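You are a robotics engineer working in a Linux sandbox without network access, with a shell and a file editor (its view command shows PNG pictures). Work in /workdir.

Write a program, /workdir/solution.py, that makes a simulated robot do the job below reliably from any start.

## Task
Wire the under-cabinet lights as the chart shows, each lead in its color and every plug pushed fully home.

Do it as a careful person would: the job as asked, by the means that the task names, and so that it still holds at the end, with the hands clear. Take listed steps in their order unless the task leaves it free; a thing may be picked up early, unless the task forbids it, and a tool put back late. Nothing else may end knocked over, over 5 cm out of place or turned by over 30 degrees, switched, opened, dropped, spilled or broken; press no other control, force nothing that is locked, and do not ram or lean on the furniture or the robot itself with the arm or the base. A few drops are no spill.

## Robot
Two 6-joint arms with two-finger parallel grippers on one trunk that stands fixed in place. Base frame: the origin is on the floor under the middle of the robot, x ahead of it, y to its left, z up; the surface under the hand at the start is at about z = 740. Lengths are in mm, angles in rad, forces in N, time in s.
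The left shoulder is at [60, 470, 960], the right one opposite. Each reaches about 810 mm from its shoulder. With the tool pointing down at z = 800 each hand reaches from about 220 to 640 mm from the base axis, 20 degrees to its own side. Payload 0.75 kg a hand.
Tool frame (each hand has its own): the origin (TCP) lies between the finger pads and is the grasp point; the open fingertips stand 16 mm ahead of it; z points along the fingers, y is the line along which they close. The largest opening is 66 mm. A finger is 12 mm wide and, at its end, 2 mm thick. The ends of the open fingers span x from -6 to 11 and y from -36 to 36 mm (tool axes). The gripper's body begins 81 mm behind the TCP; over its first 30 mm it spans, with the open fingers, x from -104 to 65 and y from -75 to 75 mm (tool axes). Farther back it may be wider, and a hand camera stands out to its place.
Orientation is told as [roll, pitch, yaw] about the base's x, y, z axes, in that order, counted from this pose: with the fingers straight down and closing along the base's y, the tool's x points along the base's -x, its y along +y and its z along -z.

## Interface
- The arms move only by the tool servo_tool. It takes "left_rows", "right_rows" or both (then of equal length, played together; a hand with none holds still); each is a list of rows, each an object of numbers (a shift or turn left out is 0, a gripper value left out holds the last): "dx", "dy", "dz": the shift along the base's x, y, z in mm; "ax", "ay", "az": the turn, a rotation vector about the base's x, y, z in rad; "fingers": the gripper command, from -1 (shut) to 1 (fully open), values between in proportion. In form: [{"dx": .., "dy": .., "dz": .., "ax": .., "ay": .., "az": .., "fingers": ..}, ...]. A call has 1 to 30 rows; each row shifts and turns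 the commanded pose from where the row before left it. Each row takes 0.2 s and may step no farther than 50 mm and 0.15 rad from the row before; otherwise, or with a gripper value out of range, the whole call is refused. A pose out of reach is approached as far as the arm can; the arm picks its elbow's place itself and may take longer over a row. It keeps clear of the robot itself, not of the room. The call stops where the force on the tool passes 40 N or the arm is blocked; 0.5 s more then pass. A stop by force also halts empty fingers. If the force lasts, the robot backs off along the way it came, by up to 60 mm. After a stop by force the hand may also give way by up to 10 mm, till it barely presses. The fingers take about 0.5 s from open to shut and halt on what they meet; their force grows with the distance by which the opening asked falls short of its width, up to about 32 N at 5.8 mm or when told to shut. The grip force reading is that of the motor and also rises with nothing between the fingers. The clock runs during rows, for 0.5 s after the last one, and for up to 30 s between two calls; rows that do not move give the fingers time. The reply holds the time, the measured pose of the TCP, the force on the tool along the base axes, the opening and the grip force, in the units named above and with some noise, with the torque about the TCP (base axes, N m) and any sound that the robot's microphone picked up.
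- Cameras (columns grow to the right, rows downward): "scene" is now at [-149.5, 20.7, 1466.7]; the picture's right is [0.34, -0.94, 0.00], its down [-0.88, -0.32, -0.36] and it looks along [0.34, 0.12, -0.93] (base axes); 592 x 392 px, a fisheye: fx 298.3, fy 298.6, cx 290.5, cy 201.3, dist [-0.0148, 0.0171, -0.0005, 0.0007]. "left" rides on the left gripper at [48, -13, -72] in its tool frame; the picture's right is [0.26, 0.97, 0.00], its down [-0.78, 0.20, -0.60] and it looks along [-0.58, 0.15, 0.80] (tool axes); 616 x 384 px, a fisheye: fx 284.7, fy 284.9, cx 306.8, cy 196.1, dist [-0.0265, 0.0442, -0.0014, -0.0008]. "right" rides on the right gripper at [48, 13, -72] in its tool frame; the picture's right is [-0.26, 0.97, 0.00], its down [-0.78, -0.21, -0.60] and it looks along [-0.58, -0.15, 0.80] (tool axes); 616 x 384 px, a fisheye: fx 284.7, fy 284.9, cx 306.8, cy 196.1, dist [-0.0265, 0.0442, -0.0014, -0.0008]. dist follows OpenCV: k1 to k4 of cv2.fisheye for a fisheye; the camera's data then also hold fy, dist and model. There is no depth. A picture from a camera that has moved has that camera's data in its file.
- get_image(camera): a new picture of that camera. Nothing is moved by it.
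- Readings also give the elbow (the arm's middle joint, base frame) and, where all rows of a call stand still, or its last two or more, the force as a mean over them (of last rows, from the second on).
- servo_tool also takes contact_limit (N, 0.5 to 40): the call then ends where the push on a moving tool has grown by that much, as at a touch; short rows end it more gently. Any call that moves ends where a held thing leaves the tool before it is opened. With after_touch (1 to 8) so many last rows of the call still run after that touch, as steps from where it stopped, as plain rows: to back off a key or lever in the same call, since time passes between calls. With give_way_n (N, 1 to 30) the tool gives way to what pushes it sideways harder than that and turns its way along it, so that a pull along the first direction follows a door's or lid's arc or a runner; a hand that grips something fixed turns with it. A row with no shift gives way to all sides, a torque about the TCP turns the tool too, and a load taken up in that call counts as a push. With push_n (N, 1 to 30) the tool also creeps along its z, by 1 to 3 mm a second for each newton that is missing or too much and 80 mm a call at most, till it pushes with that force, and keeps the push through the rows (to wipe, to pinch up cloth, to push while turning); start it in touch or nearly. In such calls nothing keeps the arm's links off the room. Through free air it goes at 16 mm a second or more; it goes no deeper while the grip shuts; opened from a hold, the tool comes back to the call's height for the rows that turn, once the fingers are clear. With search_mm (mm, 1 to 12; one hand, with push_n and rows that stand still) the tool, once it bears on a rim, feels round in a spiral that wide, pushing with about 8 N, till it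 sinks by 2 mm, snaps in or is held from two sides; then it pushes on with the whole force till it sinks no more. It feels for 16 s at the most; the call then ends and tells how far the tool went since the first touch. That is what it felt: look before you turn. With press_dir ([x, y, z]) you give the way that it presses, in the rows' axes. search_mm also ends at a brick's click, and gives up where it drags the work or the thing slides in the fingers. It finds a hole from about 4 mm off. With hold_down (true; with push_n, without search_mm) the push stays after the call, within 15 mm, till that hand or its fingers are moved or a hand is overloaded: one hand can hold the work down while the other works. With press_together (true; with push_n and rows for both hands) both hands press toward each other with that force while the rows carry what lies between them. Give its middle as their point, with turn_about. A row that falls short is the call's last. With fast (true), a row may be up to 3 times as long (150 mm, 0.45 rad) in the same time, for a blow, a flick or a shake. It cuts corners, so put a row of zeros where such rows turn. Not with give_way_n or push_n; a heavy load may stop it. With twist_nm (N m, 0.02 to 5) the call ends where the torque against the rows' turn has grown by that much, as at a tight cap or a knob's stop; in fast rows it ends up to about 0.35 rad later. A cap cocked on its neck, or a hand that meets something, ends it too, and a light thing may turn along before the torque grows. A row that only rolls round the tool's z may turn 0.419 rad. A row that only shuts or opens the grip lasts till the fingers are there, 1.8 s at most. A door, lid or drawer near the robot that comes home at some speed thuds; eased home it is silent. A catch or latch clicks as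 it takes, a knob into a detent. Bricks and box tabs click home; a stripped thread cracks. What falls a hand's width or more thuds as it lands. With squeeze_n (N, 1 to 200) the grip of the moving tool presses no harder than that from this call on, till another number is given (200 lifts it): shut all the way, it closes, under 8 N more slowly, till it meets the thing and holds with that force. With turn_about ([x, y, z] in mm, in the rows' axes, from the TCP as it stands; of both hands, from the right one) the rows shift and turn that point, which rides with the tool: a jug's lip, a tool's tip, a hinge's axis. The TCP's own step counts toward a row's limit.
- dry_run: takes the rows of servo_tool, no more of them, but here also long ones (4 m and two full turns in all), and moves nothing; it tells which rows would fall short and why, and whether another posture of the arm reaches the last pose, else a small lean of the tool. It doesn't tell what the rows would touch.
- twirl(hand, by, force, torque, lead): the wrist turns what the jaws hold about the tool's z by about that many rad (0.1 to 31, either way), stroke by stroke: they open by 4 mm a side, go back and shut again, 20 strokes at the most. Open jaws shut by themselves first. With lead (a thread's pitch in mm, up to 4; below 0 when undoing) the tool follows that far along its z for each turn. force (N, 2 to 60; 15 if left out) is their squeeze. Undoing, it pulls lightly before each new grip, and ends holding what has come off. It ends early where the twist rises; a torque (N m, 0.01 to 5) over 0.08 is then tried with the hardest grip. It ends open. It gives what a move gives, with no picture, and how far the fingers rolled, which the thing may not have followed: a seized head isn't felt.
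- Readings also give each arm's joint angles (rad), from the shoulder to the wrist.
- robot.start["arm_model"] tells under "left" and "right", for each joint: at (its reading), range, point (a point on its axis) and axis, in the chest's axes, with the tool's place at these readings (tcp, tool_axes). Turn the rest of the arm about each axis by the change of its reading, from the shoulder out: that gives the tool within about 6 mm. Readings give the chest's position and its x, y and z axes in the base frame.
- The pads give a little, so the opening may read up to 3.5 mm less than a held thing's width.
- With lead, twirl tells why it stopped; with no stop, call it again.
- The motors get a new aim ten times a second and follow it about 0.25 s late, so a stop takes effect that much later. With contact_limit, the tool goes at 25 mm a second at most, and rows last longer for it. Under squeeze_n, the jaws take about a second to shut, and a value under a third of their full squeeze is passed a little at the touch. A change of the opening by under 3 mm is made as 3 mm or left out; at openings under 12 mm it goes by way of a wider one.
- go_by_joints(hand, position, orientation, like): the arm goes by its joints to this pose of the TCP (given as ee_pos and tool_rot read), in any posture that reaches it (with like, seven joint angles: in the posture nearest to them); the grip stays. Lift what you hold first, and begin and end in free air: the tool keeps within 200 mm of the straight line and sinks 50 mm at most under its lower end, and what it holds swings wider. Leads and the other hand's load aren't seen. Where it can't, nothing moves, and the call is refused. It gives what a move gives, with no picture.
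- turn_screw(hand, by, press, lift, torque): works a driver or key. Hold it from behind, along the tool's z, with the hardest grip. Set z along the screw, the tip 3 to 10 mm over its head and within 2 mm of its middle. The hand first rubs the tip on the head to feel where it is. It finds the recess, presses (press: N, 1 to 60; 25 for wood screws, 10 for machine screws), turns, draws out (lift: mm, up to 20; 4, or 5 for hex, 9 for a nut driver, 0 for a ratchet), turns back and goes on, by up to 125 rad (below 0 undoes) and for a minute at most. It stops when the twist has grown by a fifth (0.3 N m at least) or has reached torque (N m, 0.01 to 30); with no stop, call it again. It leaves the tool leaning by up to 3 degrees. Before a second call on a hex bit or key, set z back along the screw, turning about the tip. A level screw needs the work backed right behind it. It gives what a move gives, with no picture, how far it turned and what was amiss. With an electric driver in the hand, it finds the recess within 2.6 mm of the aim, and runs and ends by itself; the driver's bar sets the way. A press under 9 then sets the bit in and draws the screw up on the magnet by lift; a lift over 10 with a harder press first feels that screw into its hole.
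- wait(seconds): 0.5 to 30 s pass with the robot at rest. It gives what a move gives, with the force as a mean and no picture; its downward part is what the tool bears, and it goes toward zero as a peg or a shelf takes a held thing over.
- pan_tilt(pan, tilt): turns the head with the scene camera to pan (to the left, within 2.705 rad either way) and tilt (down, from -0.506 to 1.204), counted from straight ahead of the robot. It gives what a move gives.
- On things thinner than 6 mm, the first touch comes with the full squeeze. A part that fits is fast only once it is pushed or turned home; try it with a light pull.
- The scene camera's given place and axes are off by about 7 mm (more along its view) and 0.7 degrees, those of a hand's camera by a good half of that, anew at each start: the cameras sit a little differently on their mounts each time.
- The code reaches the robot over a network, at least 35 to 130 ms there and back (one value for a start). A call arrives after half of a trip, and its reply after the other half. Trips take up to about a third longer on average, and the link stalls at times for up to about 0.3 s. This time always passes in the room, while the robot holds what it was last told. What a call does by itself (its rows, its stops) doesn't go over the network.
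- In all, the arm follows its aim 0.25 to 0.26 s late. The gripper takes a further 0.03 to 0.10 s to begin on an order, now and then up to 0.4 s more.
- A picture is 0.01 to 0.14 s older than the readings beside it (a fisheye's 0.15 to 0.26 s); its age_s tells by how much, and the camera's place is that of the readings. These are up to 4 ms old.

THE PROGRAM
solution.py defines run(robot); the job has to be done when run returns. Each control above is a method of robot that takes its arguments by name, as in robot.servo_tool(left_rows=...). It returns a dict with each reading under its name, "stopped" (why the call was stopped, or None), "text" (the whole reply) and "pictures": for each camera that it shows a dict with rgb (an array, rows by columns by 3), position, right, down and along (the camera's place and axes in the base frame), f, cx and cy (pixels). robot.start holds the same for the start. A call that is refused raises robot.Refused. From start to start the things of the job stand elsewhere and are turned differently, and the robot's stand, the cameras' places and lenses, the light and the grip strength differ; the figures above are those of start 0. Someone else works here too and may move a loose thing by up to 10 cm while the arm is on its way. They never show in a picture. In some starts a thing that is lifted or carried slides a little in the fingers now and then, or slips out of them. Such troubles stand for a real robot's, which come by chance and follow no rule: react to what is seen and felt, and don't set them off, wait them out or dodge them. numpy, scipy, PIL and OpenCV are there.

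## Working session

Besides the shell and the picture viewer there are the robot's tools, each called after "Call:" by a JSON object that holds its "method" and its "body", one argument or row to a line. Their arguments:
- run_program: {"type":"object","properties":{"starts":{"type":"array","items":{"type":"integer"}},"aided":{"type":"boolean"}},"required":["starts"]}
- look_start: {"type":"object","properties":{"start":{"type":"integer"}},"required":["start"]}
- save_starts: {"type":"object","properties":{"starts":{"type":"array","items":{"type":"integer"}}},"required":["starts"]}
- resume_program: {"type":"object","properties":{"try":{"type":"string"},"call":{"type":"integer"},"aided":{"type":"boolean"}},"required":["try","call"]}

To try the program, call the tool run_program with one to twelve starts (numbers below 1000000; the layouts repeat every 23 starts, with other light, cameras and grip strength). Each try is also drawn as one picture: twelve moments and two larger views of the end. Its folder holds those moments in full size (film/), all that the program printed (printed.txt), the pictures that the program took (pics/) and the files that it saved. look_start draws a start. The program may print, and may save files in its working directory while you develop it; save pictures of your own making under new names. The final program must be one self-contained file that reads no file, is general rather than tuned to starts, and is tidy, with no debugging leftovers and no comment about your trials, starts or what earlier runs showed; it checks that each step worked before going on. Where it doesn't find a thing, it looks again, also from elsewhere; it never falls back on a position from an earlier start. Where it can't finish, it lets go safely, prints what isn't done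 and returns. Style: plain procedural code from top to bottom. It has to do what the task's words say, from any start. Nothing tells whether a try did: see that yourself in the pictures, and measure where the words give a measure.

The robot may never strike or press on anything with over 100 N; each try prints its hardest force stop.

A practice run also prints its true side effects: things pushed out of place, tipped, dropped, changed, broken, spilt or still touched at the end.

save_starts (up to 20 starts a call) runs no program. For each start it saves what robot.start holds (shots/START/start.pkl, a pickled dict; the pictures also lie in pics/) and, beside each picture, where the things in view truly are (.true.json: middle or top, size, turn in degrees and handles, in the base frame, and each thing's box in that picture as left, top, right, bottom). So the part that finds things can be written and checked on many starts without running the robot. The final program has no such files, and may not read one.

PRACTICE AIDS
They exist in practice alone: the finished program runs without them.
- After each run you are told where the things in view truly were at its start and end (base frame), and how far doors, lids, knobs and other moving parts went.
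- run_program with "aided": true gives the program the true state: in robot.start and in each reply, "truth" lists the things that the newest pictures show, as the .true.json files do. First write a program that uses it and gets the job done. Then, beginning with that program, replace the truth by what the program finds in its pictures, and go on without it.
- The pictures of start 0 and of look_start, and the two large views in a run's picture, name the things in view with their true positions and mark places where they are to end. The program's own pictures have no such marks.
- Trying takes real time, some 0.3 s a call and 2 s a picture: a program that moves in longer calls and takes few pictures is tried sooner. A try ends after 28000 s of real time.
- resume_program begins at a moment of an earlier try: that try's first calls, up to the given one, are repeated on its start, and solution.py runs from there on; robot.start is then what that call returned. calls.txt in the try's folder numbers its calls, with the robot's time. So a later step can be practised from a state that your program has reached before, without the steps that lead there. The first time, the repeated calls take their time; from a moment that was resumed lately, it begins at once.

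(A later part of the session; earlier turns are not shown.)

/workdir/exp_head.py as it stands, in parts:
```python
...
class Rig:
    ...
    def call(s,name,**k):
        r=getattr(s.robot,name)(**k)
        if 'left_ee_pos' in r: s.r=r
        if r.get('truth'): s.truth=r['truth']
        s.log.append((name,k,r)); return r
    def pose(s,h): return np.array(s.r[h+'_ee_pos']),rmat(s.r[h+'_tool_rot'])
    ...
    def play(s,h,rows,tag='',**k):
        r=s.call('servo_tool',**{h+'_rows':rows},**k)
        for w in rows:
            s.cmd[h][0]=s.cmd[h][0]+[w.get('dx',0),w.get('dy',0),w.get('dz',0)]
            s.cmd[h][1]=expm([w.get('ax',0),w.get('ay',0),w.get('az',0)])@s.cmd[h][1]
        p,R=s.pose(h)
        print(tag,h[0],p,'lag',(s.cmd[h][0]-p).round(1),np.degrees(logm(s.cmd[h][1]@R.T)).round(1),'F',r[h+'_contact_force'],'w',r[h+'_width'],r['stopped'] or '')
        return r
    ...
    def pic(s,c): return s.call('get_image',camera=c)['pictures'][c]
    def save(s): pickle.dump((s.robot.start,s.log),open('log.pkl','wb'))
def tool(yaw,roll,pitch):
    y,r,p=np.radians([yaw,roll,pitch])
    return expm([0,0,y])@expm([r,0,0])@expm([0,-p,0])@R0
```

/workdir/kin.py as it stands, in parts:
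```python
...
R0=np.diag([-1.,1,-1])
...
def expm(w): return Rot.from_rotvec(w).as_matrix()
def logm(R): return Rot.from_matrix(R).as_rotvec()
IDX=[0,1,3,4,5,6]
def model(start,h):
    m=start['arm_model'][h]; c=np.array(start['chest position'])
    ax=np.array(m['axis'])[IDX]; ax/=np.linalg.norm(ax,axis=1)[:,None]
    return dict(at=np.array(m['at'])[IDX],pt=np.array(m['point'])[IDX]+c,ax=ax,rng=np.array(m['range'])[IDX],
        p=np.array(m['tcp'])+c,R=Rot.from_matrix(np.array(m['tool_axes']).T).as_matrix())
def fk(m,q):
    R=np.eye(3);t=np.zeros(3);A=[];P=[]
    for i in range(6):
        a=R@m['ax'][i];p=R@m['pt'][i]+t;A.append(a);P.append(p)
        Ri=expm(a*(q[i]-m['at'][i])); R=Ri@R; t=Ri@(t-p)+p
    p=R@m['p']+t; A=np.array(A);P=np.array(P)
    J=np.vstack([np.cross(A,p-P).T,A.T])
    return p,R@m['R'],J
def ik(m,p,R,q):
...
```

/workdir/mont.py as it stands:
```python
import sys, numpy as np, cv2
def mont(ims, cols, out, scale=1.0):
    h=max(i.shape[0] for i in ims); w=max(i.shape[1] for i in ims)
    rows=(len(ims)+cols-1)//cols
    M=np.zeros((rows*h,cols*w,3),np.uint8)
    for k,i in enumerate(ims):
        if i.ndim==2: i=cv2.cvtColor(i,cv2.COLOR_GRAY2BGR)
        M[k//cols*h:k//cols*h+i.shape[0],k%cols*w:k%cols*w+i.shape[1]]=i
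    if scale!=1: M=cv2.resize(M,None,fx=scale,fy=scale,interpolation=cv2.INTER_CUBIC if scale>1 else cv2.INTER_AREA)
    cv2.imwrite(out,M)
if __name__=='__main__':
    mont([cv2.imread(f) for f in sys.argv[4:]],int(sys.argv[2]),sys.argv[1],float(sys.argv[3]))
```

View /workdir/v/a.png

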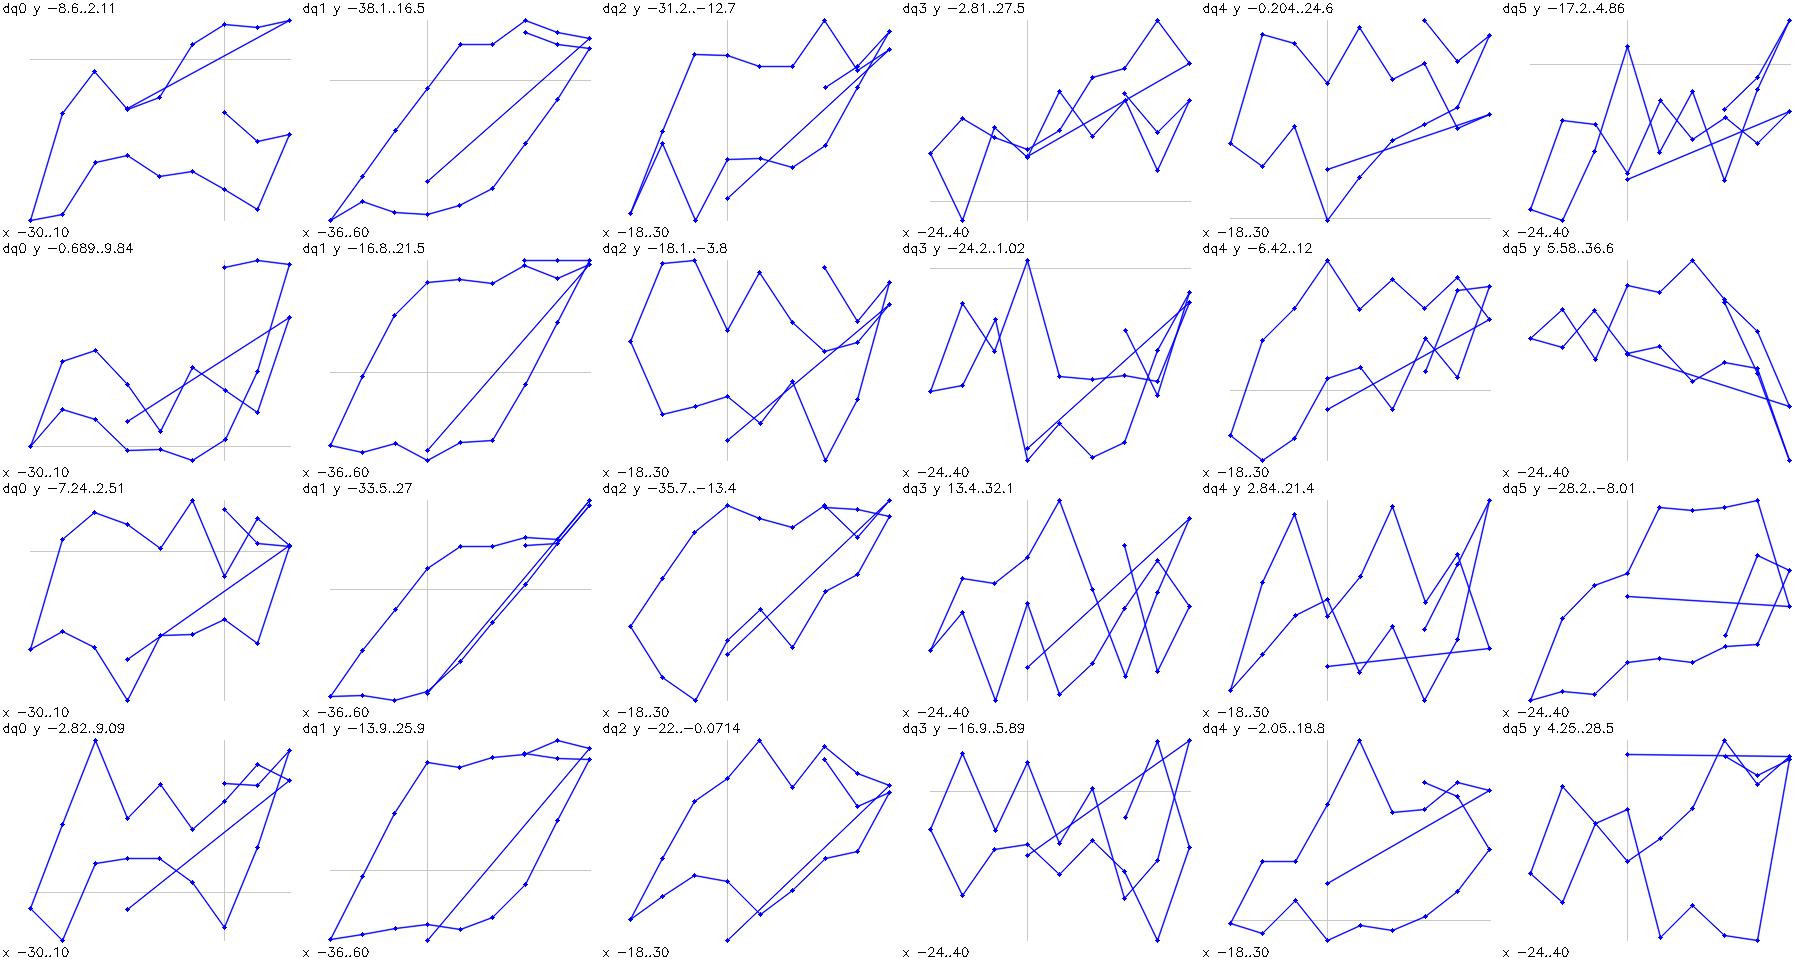

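```bash
cd /workdir; cat > ctl.py <<'E'
FRIC=np.array([.0025,.017,.005,.002,.004,.004])
class Ctl(Rig):
    def __init__(s,robot):
        super().__init__(robot)
        s.m={h:model(robot.start,h) for h in s.cmd}
        s.cen={h:np.zeros(6) for h in s.cmd}
        for h in s.cmd: s.cmd[h][1]=R0.copy()
        s.quiet=True
    def q(s,h): return ik(s.m[h],*s.pose(h),np.array(s.r[h+'_joint angles'])[IDX])[0]
    def send(s,h,poses,f=None,**k):
        rows=[];p0,Ra=s.cmd[h]
        for p,R in poses:
            rows+=s.rows(p-p0,logm(R@Ra.T),f,step=45); p0,Ra=p,R
        for i in range(0,len(rows),30):
            r=s.call('servo_tool',**{h+'_rows':rows[i:i+30]},**k)
        s.cmd[h]=[p0,Ra]
        if r['stopped']: print('STOP',r['stopped'],r['text'][:300])
        return r
    def line(s,h,p,R,f=None,step=25,dead=.0007,gain=.6,**k):
        m=s.m[h];p0,Ra=s.pose(h);p=np.array(p,float);w=logm(R@Ra.T)
        n=int(max(np.linalg.norm(p-p0)/step,np.linalg.norm(w)/.09))+1
        q=s.q(h);poses=[]
        for i in range(1,n+1):
            qn,e=ik(m,p0+(p-p0)*i/n,expm(w*i/n)@Ra,q)
            if e>1: print('unreachable',e)
            sg=np.sign(qn-q)*(np.abs(qn-q)>dead); q=qn
            poses.append(fk(m,q+s.cen[h]+FRIC*sg)[:2])
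        r=s.send(h,poses,f,**k)
        if not r['stopped']: s.cen[h]+=gain*(q-s.q(h))*np.abs(sg)
        pm,Rm=s.pose(h)
        return p-pm,np.degrees(logm(R@Rm.T))
    def go(s,h,p,R,f=None,tol=1,n=4,tag='',**k):
        es=[]
        for i in range(n):
            e,a=s.line(h,p,R,f,**k); es.append(np.linalg.norm(e).round(1))
            if es[-1]<tol: break
        print(tag,h[0],np.round(p),'errs',*es,e.round(1),a.round(1),'cen',(s.cen[h]*1000).round(0),'F',s.r[h+'_contact_force'],s.r[h+'_width'])
E
cat > exp3.py <<'E'
def run(robot):
    g=Ctl(robot); rng=np.random.default_rng(0)
    g.go('right',[330,-330,950],tool(0,0,0),n=1)
    g.go('left',[330,330,950],tool(0,0,0),n=1)
    g.call('pan_tilt',pan=0,tilt=0.8); g.pic('scene')
    for h,sg in(('left',1),('right',-1)):
        for (x,z,pt) in ((400,860,10),(450,800,25)):
            ys=[380,300,220,140,60,-10]
            for y in (ys if pt==10 else ys[::-1]):
                y=y*sg+20
                g.go(h,[x,y,z],tool(0,-sg*max(0,(150-y*sg)/8),pt),n=1); g.pic(h)
        g.go(h,[330,330*sg,950],tool(0,0,0),n=1)
    h='left'
    P=np.array([490,20,820.])
    for i in range(12):
        g.go(h,P+rng.uniform(-3,3,3),tool(0,-25,25),tol=.5,n=8)
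    for f in (0,-.3,-.55,-1):
        g.play(h,[{'fingers':f}]*3); g.pic(h)
    g.save()
E
cat kin.py exp_head.py ctl.py exp3.py > solution.py
```

```text
(no output)
```

Call:
{"method": "run_program", "body": {
  "starts": [0],
  "aided": true
}}

```text
start 0: the program ran to its end; ended at 149 s after 158 calls; force stops 9, the hardest at 64 N; side effects: led splitter is still touched; picture: runs/007_start0/film.png
truly, at the start (base frame, mm): black lead middle [235.0, 291.0, 743.0]; black plug middle [299.0, 387.0, 747.0], turned -57.0 degrees; black plug middle [343.0, 308.0, 747.0], turned -57.0 degrees; black lead middle [288.0, 206.0, 743.0]; black plug middle [403.0, 229.0, 747.0], turned -100.0 degrees; black plug middle [373.0, 143.0, 747.0], turned -100.0 degrees; white lead middle [273.0, 70.0, 743.0]; white plug middle [380.0, 92.0, 747.0], turned -99.0 degrees; white plug middle [368.0, 16.0, 747.0], turned -99.0 degrees; white lead middle [261.0, -27.0, 743.0]; white plug middle [375.0, -40.0, 747.0], turned -118.0 degrees; white plug middle [322.0, -113.0, 747.0], turned -118.0 degrees; white lead middle [295.0, -276.0, 743.0]; white plug middle [399.0, -227.0, 747.0], turned -88.0 degrees; white plug middle [398.0, -317.0, 747.0], turned -88.0 degrees; wiring chart middle [714.0, 58.0, 873.0], turned -88.0 degrees
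truly, at the end (base frame, mm): black lead middle [235.0, 291.0, 743.0]; black plug middle [299.0, 387.0, 747.0], turned -57.0 degrees; black plug middle [343.0, 308.0, 747.0], turned -57.0 degrees; black lead middle [288.0, 206.0, 743.0]; black plug middle [403.0, 229.0, 747.0], turned -100.0 degrees; black plug middle [373.0, 143.0, 747.0], turned -100.0 degrees; white lead middle [273.0, 70.0, 743.0]; white plug middle [380.0, 92.0, 747.0], turned -99.0 degrees; white plug middle [368.0, 16.0, 747.0], turned -99.0 degrees; white lead middle [261.0, -27.0, 743.0]; white plug middle [375.0, -40.0, 747.0], turned -118.0 degrees; white plug middle [322.0, -113.0, 747.0], turned -118.0 degrees; white lead middle [295.0, -276.0, 743.0]; white plug middle [399.0, -227.0, 747.0], turned -88.0 degrees; white plug middle [398.0, -317.0, 747.0], turned -88.0 degrees; wiring chart middle [714.0, 58.0, 873.0], turned -88.0 degrees
0.9 -0.4] cen [ 135.  -72. -449.   71.  -71.  -54.] F [-13.3, 16.9, 0.7] 66.1
STOP stopped in row 1 (left hand): the force on the tool passed its limit at 40 N (the readings are from after the stop); the commanded pose is now the measured one clock: 118.4
left_ee_pos: [487.0, 25.5, 819.0]
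left_tool_rot: [-0.459, -0.379, 0.201]
left_contact_force: [-7.3, 8.0, 0.0]
left_torque: [-0.22, -0.21, -0.05]
left_width: 66.0
left_finger_force: 0.1
left_joint angles: [0.822, 0.752, 0.0, 1.354, -0.117, 0.456, 1.023]
left_elbow: [229.2, 287.9, 1138.1]
 l [493.  21. 821.] errs 7.6 7.6 7.3 7.2 6.9 6.7 6.8 6.8 [ 5.5 -3.5  2. ] [-0.7 -0.  -0.4] cen [ 113.  -21. -551.  162.  -91. -191.] F [-19.8, 14.5, 10.8] 66.1
STOP stopped in row 1 (left hand): the force on the tool passed its limit at 40 N (the readings are from after the stop); the commanded pose is now the measured one clock: 125.5
left_ee_pos: [487.3, 25.4, 818.8]
left_tool_rot: [-0.459, -0.389, 0.187]
left_contact_force: [-6.5, 8.6, 0.5]
left_torque: [-0.27, -0.16, -0.01]
left_width: 66.0
left_finger_force: 0.1
left_joint angles: [0.822, 0.75, 0.0, 1.36, -0.12, 0.443, 1.009]
left_elbow: [229.0, 287.9, 1139.1]
ri
STOP stopped in row 1 (left hand): the force on the tool passed its limit at 40 N (the readings are from after the stop); the commanded pose is now the measured one clock: 130.9
left_ee_pos: [487.6, 25.4, 818.5]
left_tool_rot: [-0.459, -0.391, 0.197]
left_contact_force: [-5.9, 6.2, -0.2]
left_torque: [-0.22, -0.18, -0.01]
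left_width: 66.0
left_finger_force: 0.0
left_joint angles: [0.824, 0.752, 0.0, 1.36, -0.14, 0.443, 1.037]
left_elbow: [229.1, 288.0, 1138.0]

 l [491.  19. 818.] errs 7.2 7.3 7.2 7.2 7.0 6.7 7.1 7.1 [ 3.1 -6.3 -0.9] [-0.7 -0.3 -0.8] cen [ 117.   47. -652.  193. -105. -228.] F [1.7, -1.4, 2.9] 66.0
 l [491.  20. 819.] errs 5.9 5.7 5.8 5.7 5.8 5.8 5.8 5.7 [ 2.  -5.3 -0.1] [-0.1 -0.7 -0.6] cen [ 131.  113. -772.  196.  -88. -221.] F [-7.2, 15.3, 3.1] 66.0
 l [490.   37.7 811.3] lag [   7.5 -192.4  278.3] [-34.6 -27.6 -13.2] F [-1.1, 2.7, 0.3] w 47.3 stopped in row 1 (left hand): the force on the tool passed its limit at 64 N (the readings are from after the stop); the commanded pose is now the measured one
 l [490.4  43.  808.5] lag [   7.1 -197.7  281.1] [-35.3 -28.3 -13.4] F [-10.7, 13.7, 4.4] w 24.8 
 l [490.3  46.2 806.6] lag [   7.2 -200.9  283. ] [-36.1 -28.3 -13.5] F [-13.5, 15.5, 8.2] w 16.8 
 l [490.  49. 805.] lag [   7.5 -203.7  284.6] [-36.4 -28.7 -13.3] F [-12.7, 16.9, 8.5] w 9.5
```

```bash
cd /workdir; head -32 runs/007_start0/printed.txt | cut -c1-170
python3 - <<'E'
import pickle,cv2
from mont import mont
S,L=pickle.load(open('runs/007_start0/log.pkl','rb'))
ims=[]
for n,k,r in L:
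    if n=='get_image' and k['camera']!='scene':
        ims.append(cv2.rotate(r['pictures'][k['camera']]['rgb'][:,:,::-1].copy(),cv2.ROTATE_180))
mont([ims[i] for i in (1,5,6,7,9,11,18,20,22,25,26,27)],3,'v/a.png')
E
```

```text
 r [ 330 -330  950] errs 4.4 [-0.6 -1.1 -4.2] [ 0.1 -0.5 -0.2] cen [ -1.  -2.  11.   0. -14.   2.] F [10.3, 5.7, 0.3] 66.0
 l [330 330 950] errs 4.8 [ 1.5 -0.8 -4.5] [-0.2 -0.4  0.2] cen [  0.   4.   6.   0. -14.   3.] F [9.9, -7.2, 0.6] 66.0
 l [400 400 860] errs 5.7 [ 5.2 -0.3  2.3] [-0.1 -0.9  0.2] cen [ -1.   5.  -0.  -2. -18.   6.] F [0.7, -0.6, 5.4] 66.0
 l [400 320 860] errs 4.0 [ 1.  -1.8  3.4] [ 0.  -0.3  0. ] cen [  2.   2.  -4.  -4. -14.  10.] F [-7.9, 4.5, 0.3] 66.0
 l [400 240 860] errs 3.3 [3.  0.6 1.2] [-0.2 -0.3 -0. ] cen [ -1.   2.  -7.  -5. -15.   6.] F [-7.7, 6.5, 1.1] 66.0
 l [400 160 860] errs 3.5 [-0.1 -1.2  3.3] [-0.1  0.  -0.1] cen [ -0.  -1. -10.  -3. -10.   4.] F [-7.7, 8.8, 0.2] 66.0
 l [400  80 860] errs 4.2 [ 0.4 -0.3  4.2] [-0.2  0.  -0.5] cen [ -2.  -5. -13.   1.  -5.  -5.] F [-7.7, 8.5, 2.1] 66.0
 l [400  10 860] errs 3.4 [-1.5  0.   3.1] [-0.2  0.1  0.1] cen [ -1. -10. -10.   3.  -5.  -3.] F [-8.4, 10.9, 1.7] 66.0
 l [450  10 800] errs 2.8 [-1.9  0.1 -2.1] [ 0.4 -0.1 -0. ] cen [ 2. -8. -8. -5. -4.  4.] F [-2.5, 4.4, 3.7] 66.0
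 l [450  80 800] errs 3.6 [ 2.5 -1.4  2.2] [-0.   0.   0.3] cen [  1.  -6. -18.  -1.   4.   4.] F [7.7, -10.6, -7.1] 66.0
 l [450 160 800] errs 2.1 [1.1 1.2 1.4] [-0.3  0.2  0.2] cen [ -2.  -9. -18.   6.   3.  -3.] F [8.1, -8.3, -7.3] 66.0
 l [450 240 800] errs 5.3 [-1.6  1.  -4.9] [ 0.3  0.4 -0.1] cen [ -2.  -3. -16.   3.   0.  -1.] F [7.4, -6.8, -6.5] 66.0
 l [450 320 800] errs 4.6 [-2.  -0.2 -4.1] [ 0.5  0.3 -0. ] cen [  1.   3. -15.  -9.   2.  14.] F [9.2, -5.0, -4.6] 66.0
 l [450 400 800] errs 1.4 [-0.2  0.6 -1.3] [ 0.3 -0.1 -0.1] cen [  2.   5. -14. -28.  -0.  30.] F [9.3, -2.6, -6.6] 66.0
 l [330 330 950] errs 5.7 [-4.9 -2.3 -1.8] [-1.2  0.8 -1.1] cen [  0.   1.  -5. -12.  -3.  11.] F [1.9, -0.6, -6.8] 66.0
 r [ 400 -360  860] errs 7.0 [ 6.6  0.8 -2.3] [-0.4 -0.9 -0.2] cen [  1.   9.   4. -13. -24.  15.] F [1.4, 0.2, 4.6] 66.0
 r [ 400 -280  860] errs 2.5 [1.1 1.7 1.5] [-0.  -0.1  0.1] cen [  3.   9.  -1. -13. -21.  16.] F [-8.1, -6.5, 1.1] 66.0
 r [ 400 -200  860] errs 3.7 [0.5 2.  3.1] [ 0.1 -0.1  0. ] cen [  4.   8.  -6. -12. -15.  16.] F [-8.2, -7.9, 0.7] 66.0
 r [ 400 -120  860] errs 1.5 [-0.9  1.   0.6] [0.4 0.  0.1] cen [  5.   6.  -4.  -8. -19.  14.] F [-8.6, -10.9, -0.1] 66.0
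 r [400 -40 860] errs 6.0 [ 1.4 -1.9  5.5] [0.4 0.1 0.3] cen [  0.  -2.  -2.  -1. -17.   3.] F [-9.0, -10.8, 1.5] 66.0
 r [400  30 860] errs 3.3 [ 0.6 -0.6  3.2] [0.3 0.1 0. ] cen [ -2.  -5.  -1.   4. -15.  -1.] F [-7.8, -12.6, 1.5] 66.0
 r [450  30 800] errs 3.2 [ 1.4 -0.3  2.9] [-0.2 -0.5 -0.3] cen [ -2.  -7.  -2.  -9. -11.  10.] F [-6.3, -10.6, 3.0] 66.0
 r [450 -40 800] errs 3.8 [-0.5  2.8  2.5] [ 0.  -0.2  0.3] cen [  1.  -8.  -6. -10.  -8.   9.] F [9.9, 12.8, -6.3] 66.0
 r [ 450 -120  800] errs 2.6 [-0.4 -1.4 -2.2] [-0.1  0.  -0.5] cen [  1.  -6.  -5. -14.  -8.  18.] F [8.7, 10.4, -6.6] 66.0
 r [ 450 -200  800] errs 4.3 [ 0.3 -0.6 -4.2] [-0.3 -0.  -0.1] cen [  1.   1.  -5. -23. -10.  27.] F [8.5, 8.5, -5.3] 66.0
 r [ 450 -280  800] errs 1.3 [-0.1 -1.3 -0.1] [-0.2 -0.   0. ] cen [  0.   0.  -4. -26.  -9.  28.] F [9.9, 6.4, -5.7] 66.0
 r [ 450 -360  800] errs 3.7 [-0.7 -2.  -3. ] [-0.5 -0.  -0.3] cen [  1.   5.  -2. -57. -10.  60.] F [7.5, 1.0, -7.1] 66.0
 r [ 330 -330  950] errs 12.2 [-8.3  8.2 -3.4] [2.2 1.5 1.9] cen [  4.   2.   8. -27. -14.  33.] F [0.4, -0.7, -7.1] 66.0
STOP stopped in row 1 (left hand): the force on the tool passed its limit at 40 N (the readings are from after the stop); the commanded pose is now the measured one clock
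left_ee_pos: [488.2, 25.2, 810.4]
left_tool_rot: [-0.442, -0.379, 0.197]
left_contact_force: [-6.2, 6.0, -0.4]
```

View /workdir/v/a.png

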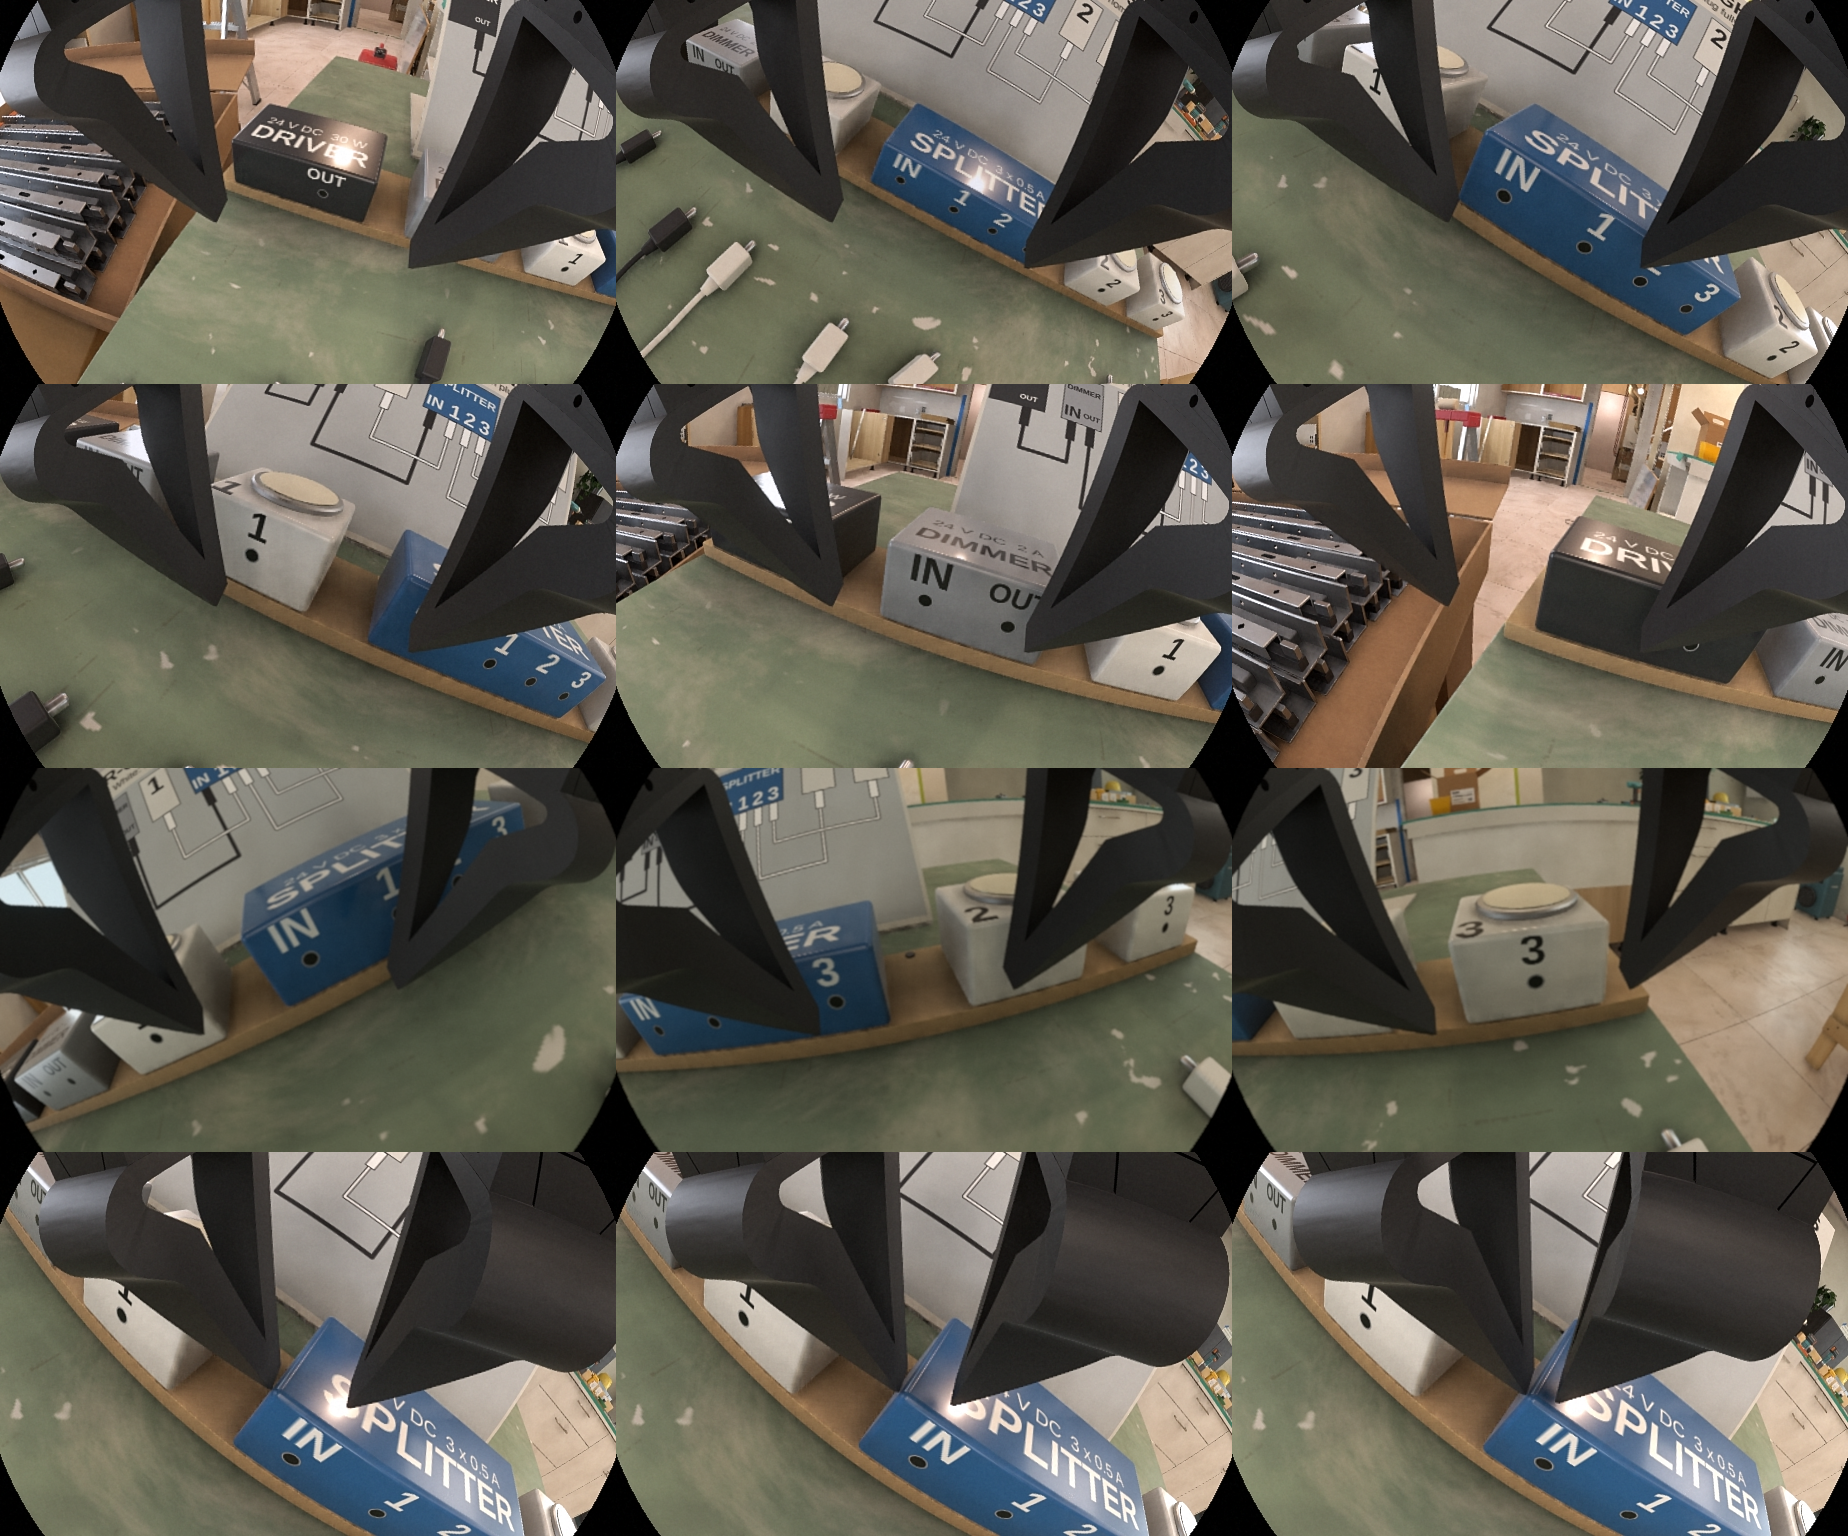

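```bash
cd /workdir; cat > cam.py <<'E'
import numpy as np,cv2
def cam_pose(p):
    R=np.array([p['right'],p['down'],p['along']]).T
    u,_,v=np.linalg.svd(R); return np.array(p['position'],float),u@v
def proj_c(p,X):
    r=np.hypot(X[...,0],X[...,1])+1e-9; t=np.arctan2(r,X[...,2]); k=p['dist'];t2=t*t
    d=t*(1+t2*(k[0]+t2*(k[1]+t2*(k[2]+t2*k[3]))))/r
    return np.stack([p['cx']+p['f']*d*X[...,0],p['cy']+p['fy']*d*X[...,1]],-1)
def proj(p,X,T=None):
    c,R=T or cam_pose(p); return proj_c(p,(np.asarray(X,float)-c)@R)
def ray_c(p,uv):
    uv=np.asarray(uv,float);x=(uv[...,0]-p['cx'])/p['f'];y=(uv[...,1]-p['cy'])/p['fy'];d=np.hypot(x,y)+1e-9;t=d.copy();k=p['dist']
    for _ in range(8):
        t2=t*t;t=d/(1+t2*(k[0]+t2*(k[1]+t2*(k[2]+t2*k[3]))))
    return np.stack([np.sin(t)*x/d,np.sin(t)*y/d,np.cos(t)],-1)
def warp(p,o,a,b,na,nb,T=None,img=None,interp=cv2.INTER_CUBIC):
    X=np.array(o)+np.arange(na)[None,:,None]*np.array(a)+np.arange(nb)[:,None,None]*np.array(b)
    uv=proj(p,X,T).astype(np.float32)
    return cv2.remap(p['rgb'] if img is None else img,uv[...,0],uv[...,1],interp)
E
cat > ba.py <<'E'
import pickle,cv2,numpy as np
from cam import *; from kin import *
from scipy.optimize import least_squares
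from scipy.sparse import lil_matrix
P=[]
L=pickle.load(open('runs/004_start0/log.pkl','rb'))+pickle.load(open('runs/007_start0/log.pkl','rb'))[1]
last=None
for n,k,r in L:
    if 'left_width' in r: last=r
    if n=='get_image' and k['camera']!='scene' and last[k['camera']+'_width']>60:
        p=r['pictures'][k['camera']];p['h']=k['camera'];p['truth']=r['truth'];p['q']=last[k['camera']+'_joint angles'];P.append(p)
M={}
for h in('left','right'):
    g=np.array([cv2.cvtColor(p['rgb'],cv2.COLOR_RGB2GRAY) for p in P if p['h']==h]).astype(float)
    m=(np.percentile(g,85,axis=0)<62).astype(np.uint8)
    m=cv2.morphologyEx(m,cv2.MORPH_OPEN,np.ones((5,5)))
    m[:130,:130]=1;m[:60]|=0
    M[h]=255*(1-cv2.dilate(m,np.ones((11,11))))
    cv2.imwrite(f'v/m_{h}.png',M[h])
sift=cv2.SIFT_create(contrastThreshold=0.01)
planes=[([250,480,740],[0,-.5,0],[.5,0,0],1800,520),([505,480,810],[0,-.3,0],[0,0,-.3],3000,240),([500,480,793],[0,-.4,0],[.4,0,0],2250,180)]
obs=[];tracks={}
feats=[]
for p in P:
    F=[]
    for o,a,b,na,nb in planes:
        w=warp(p,o,a,b,na,nb); m=warp(p,o,a,b,na,nb,img=M[p['h']],interp=cv2.INTER_NEAREST)
        X=np.array(o)+np.arange(na)[None,:,None]*np.array(a)+np.arange(nb)[:,None,None]*np.array(b)
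        m[np.linalg.norm(X-p['position'],axis=-1)>300]=0
        m=cv2.erode(m,np.ones((9,9)))
        kp,d=sift.detectAndCompute(cv2.cvtColor(w,cv2.COLOR_RGB2GRAY),m)
        kp2=[i for i,k in enumerate(kp) if k.size>3]
        if len(kp2)<3: F.append(None);continue
        xy=np.array([kp[i].pt for i in kp2]); X=np.array(o)+xy[:,:1]*np.array(a)+xy[:,1:]*np.array(b)
        F.append((X,proj(p,X),d[kp2]))
    feats.append(F)
par={}
def find(a):
    while par.setdefault(a,a)!=a:a=par[a]
    return a
bf=cv2.BFMatcher()
for i in range(len(P)):
  for j in range(i):
    if np.linalg.norm(P[i]['position']-P[j]['position'])>200: continue
    ms=[]
    for k in range(3):
        A,B=feats[i][k],feats[j][k]
        if A is None or B is None: continue
        mm=[(m.queryIdx,m.trainIdx) for m,n in bf.knnMatch(A[2],B[2],k=2) if m.distance<.75*n.distance and np.linalg.norm(A[0][m.queryIdx]-B[0][m.trainIdx])<35]
        if len(mm)<6: continue
        mm=np.array(mm);ax=[[0,1],[1,2],[0,1]][k]
        H,inl=cv2.findHomography(A[0][mm[:,0]][:,ax],B[0][mm[:,1]][:,ax],cv2.RANSAC,.7)
        if H is None or inl.sum()<7: continue
        for a,b in mm[inl[:,0]>0]: par[find((i,k,a))]=find((j,k,b))
T={}
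for a in list(par): T.setdefault(find(a),[]).append(a)
T=[t for t in T.values() if len({a[0] for a in t})==len(t)]
print(len(P),len(T),sum(map(len,T)))
ci=np.array([a[0] for t in T for a in t]);pi=np.array([n for n,t in enumerate(T) for a in t]);uv=np.array([feats[a[0]][a[1]][1][a[2]] for t in T for a in t])
X0=np.array([np.mean([feats[a[0]][a[1]][0][a[2]] for a in t],0) for t in T]);kind=np.array([t[0][1] for t in T])
print(np.bincount(ci))
C0=np.array([cam_pose(p)[0] for p in P]);Rr=np.array([cam_pose(p)[1] for p in P]);n=len(P)
def res(x):
    c=x[:6*n].reshape(n,6);X=x[6*n:].reshape(-1,3)
    R=expm(c[:,3:])@Rr
    e=proj_c(P[0],np.einsum('ni,nij->nj',X[pi]-(C0+c[:,:3])[ci],R[ci]))-uv
    return np.r_[e.ravel(),(c/[20,20,20,.2,.2,.2]).ravel(),(X[:,2]-740)*(kind==0)*.5]
S=lil_matrix((2*len(ci)+6*n+len(T),6*n+3*len(T)))
for k in range(len(ci)):
    S[2*k:2*k+2,6*ci[k]:6*ci[k]+6]=1;S[2*k:2*k+2,6*n+3*pi[k]:6*n+3*pi[k]+3]=1
for k in range(6*n):S[2*len(ci)+k,k]=1
for k in range(len(T)):S[2*len(ci)+6*n+k,6*n+3*k+2]=1
from scipy.optimize._numdiff import approx_derivative,group_columns
import scipy.sparse as sp, scipy.sparse.linalg as spl
S=S.tocsr();gr=group_columns(S)
x=np.r_[np.zeros(6*n),X0.ravel()]
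for it in range(30):
    r=res(x);J=approx_derivative(res,x,sparsity=(S,gr),abs_step=1e-5,method='2-point')
    w=1/(1+(r/max(.6,30*.6**it))**2); w[2*len(ci):2*len(ci)+6*n]=1
    H=(J.T@sp.diags(w)@J+1e-3*sp.eye(len(x))).tocsc()
    x-=spl.spsolve(H,J.T@(w*r))
e=np.abs(res(x)[:2*len(ci)]);print('med',np.median(e),np.percentile(e,90))
c=x[:6*n].reshape(n,6);X=x[6*n:].reshape(-1,3)
np.set_printoptions(precision=1,suppress=True,linewidth=150)
for i,p in enumerate(P):
    p['T']=(C0[i]+c[i,:3],expm(c[i,3:])@Rr[i]);p['mask']=M[p['h']];print(i,p['h'],C0[i],c[i,:3],np.degrees(c[i,3:]))
F=X[kind==1];A=np.c_[F[:,1],F[:,2]-770,np.ones(len(F))];w=np.ones(len(F))
for _ in range(20):
    k=np.linalg.lstsq(A*w[:,None],F[:,0]*w,rcond=None)[0];w=1/np.sqrt(1+((A@k-F[:,0])/.3)**2)
print('face',k.tolist(),'top',np.median(X[kind==2][:,2]))
pickle.dump((P,k),open('ba.pkl','wb'))
E
time python3 ba.py
```

```text
40 1552 5226
[190 235 161 183 170  86 185 162 104  86 197 233 223 123  80  85  63 135
 238 255 176 225 147  59  77 133 105  18  42 109  84 123 223 180  54 113
  58  22  59  25]
med 0.08986451977320087 0.3527712937515389
0 left [344.7 271.5 930. ] [ 4.5  5.3 -3.1] [-3.1 -0.3  3. ]
1 left [354.3 166.9 918.9] [ 2.9  6.2 -2.6] [-3.2  0.2  2.9]
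2 left [352.1  67.8 919.6] [ 1.3  5.3 -1.8] [-3.4  1.   2.4]
3 left [354.  -14.3 921.7] [-0.3  7.  -0.5] [-3.5  1.3  1.7]
4 left [379.3 -13.3 865.6] [-1.4  4.5 -0. ] [-3.3  1.2  1.8]
5 left [376.3  70.3 844.9] [ 2.4  1.4 -2.4] [-3.1  0.6  2.7]
6 left [382.  165.6 865.6] [ 3.3  2.4 -2.9] [-2.8  0.1  3.2]
7 left [382.2 266.8 870.3] [ 5.4  1.9 -3.9] [-2.8 -0.5  3.1]
8 right [ 344.9 -272.8  925. ] [-3.7 -4.6 -2.9] [-2.4  0.9  2.2]
9 right [ 354.6 -167.2  922.2] [-1.8 -5.6 -5.7] [-2.7  0.2  2. ]
10 right [352.7 -68.6 920.8] [-0.3 -4.5 -7.2] [-2.7 -0.3  1.8]
11 right [354.9  14.2 921.1] [ 1.1 -4.2 -7.4] [-2.7 -0.7  1.3]
12 right [379.2  12.4 861. ] [ 1.1 -4.3 -6.4] [-2.7 -0.5  1.2]
13 right [381.9 -68.3 844.9] [ 0.6 -2.3 -7.1] [-2.7 -0.1  2.1]
14 right [ 380.1 -165.9  867.6] [-1.3 -2.4 -6.7] [-2.6  0.1  2.2]
15 right [ 381.7 -267.   868.1] [-3.3 -4.3 -5.1] [-2.2  1.1  2.4]
16 left [335.5 387.7 921.1] [ 6.4  5.7 -3.1] [-2.8 -1.4  3.2]
17 left [339.  308.4 920.3] [ 5.4  8.4 -3.5] [-3.3 -0.5  3.2]
18 left [337.  226.4 922.5] [ 4.2  5.6 -2.6] [-3.5  0.3  2.7]
19 left [339.8 148.2 920.2] [ 2.4  6.1 -2. ] [-3.5  0.6  2.6]
20 left [338.7  76.4 920.7] [ 2.8  5.2 -0.9] [-3.2  0.8  2.4]
21 left [340.9  16.  921.2] [2.3 7.4 0.7] [-3.   1.4  2.5]
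22 left [377.3  12.1 849. ] [2.4 3.3 2.7] [-4.1  1.9  2.5]
23 left [372.4  77.7 845.2] [ 3.5  1.2 -0.8] [-4.   1.4  2.6]
24 left [373.7 147.2 844.2] [ 3.8  1.5 -1.4] [-4.4  1.1  2.4]
25 left [376.2 227.1 850.2] [ 4.5  3.3 -1.3] [-3.8  0.6  2.5]
26 left [376.5 308.7 849.7] [ 6.6  2.4 -1.9] [-3.6 -0.1  2.9]
27 left [375.2 387.2 847.5] [ 8.   1.9 -1. ] [-1.8 -0.8  4. ]
28 right [ 334.2 -349.7  925.3] [-4.1 -4.4 -1.9] [-2.2  1.4  2.4]
29 right [ 338.8 -269.1  921.4] [-2.  -5.1 -4.3] [-2.9  0.8  2. ]
30 right [ 339.6 -189.5  919.6] [-0.7 -5.2 -5.4] [-3.   0.1  1.8]
31 right [ 340.6 -112.4  922.9] [ 0.3 -4.4 -6.8] [-3.2 -0.5  1.8]
32 right [338.1 -40.6 918.7] [ 1.4 -2.8 -9.5] [-3.2 -1.1  2. ]
33 right [339.3  18.6 919.4] [  1.3  -1.4 -10.7] [-3.1 -1.2  1.7]
34 right [375.1  23.8 844.4] [ 2.9 -1.7 -9.9] [-3.5 -1.   1.6]
35 right [376.3 -42.3 844.9] [ 3.1 -0.7 -8.9] [-2.9 -0.8  1.5]
36 right [ 376.  -110.8  848.5] [ 2.5 -2.5 -6.4] [-3.  -0.5  1.6]
37 right [ 375.2 -188.3  849.3] [ 3.6 -1.7 -2.8] [-3.5  1.   1.5]
38 right [ 375.6 -267.2  845.5] [ 0.2 -3.3 -4.3] [-3.3  0.5  1.9]
39 right [ 376.1 -346.7  848.1] [-1.6 -5.6 -4.2] [-2.5  1.2  2.2]
face [0.01595965733395592, 0.11169253616639452, 481.76066444260647] top 796.2893724710009
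real	0m28.845s
user	0m31.256s
sys	0m0.811s
```

```bash
cd /workdir; cat > mos.py <<'E'
import pickle,cv2,numpy as np,json
from cam import *
P,k=pickle.load(open('ba.pkl','rb'))
def mosaic(o,a,b,na,nb,nrm,sel=None,pw=8):
    acc=np.zeros((nb,na,3));W=np.zeros((nb,na))+1e-30
    X=np.array(o)+np.arange(na)[None,:,None]*np.array(a)+np.arange(nb)[:,None,None]*np.array(b)
    for i,p in enumerate(P):
        if sel and not sel(p): continue
        w=warp(p,o,a,b,na,nb,p['T']).astype(float); m=warp(p,o,a,b,na,nb,p['T'],img=p['mask'],interp=cv2.INTER_NEAREST)>0
        d=p['T'][0]-X;r=np.linalg.norm(d,axis=-1)
        wt=m*((d@np.array(nrm)).clip(0)/r/(r/100))**pw*(2 if p['h']=='left' else 1)
        acc+=w*wt[...,None];W+=wt
    return (acc/W[...,None]).astype(np.uint8)[...,::-1].copy()
if __name__=='__main__':
    im=mosaic([580,460,754],[0,-.5,0],[-.5,0,0],1700,640,[0,0,1],pw=6)
    for o in json.load(open('shots/0/pics/000_scene.true.json'))['things']:
        if 'plug' in o['name']:
            x,y,_=o['centre'];a=np.radians(o['yaw']+90)
            c=np.array([[x+np.cos(a)*u-np.sin(a)*v,y+np.sin(a)*u+np.cos(a)*v] for u,v in((-19,-7),(19,-7),(19,7),(-19,7))])
            cv2.polylines(im,[np.int32(np.c_[(460-c[:,1])*2,(580-c[:,0])*2]*16)],True,(0,0,255),1,cv2.LINE_AA,4)
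    fr=[mosaic([x0+.016*460,460,810],[-.008,-.5,0],[0,0,-.5],1700,160,[-1,0,0],pw=3) for x0 in (480,483,486)]
    cv2.imwrite('v/a.png',np.vstack([im]+fr))
E
python3 mos.py
```

```text
(no output)
```

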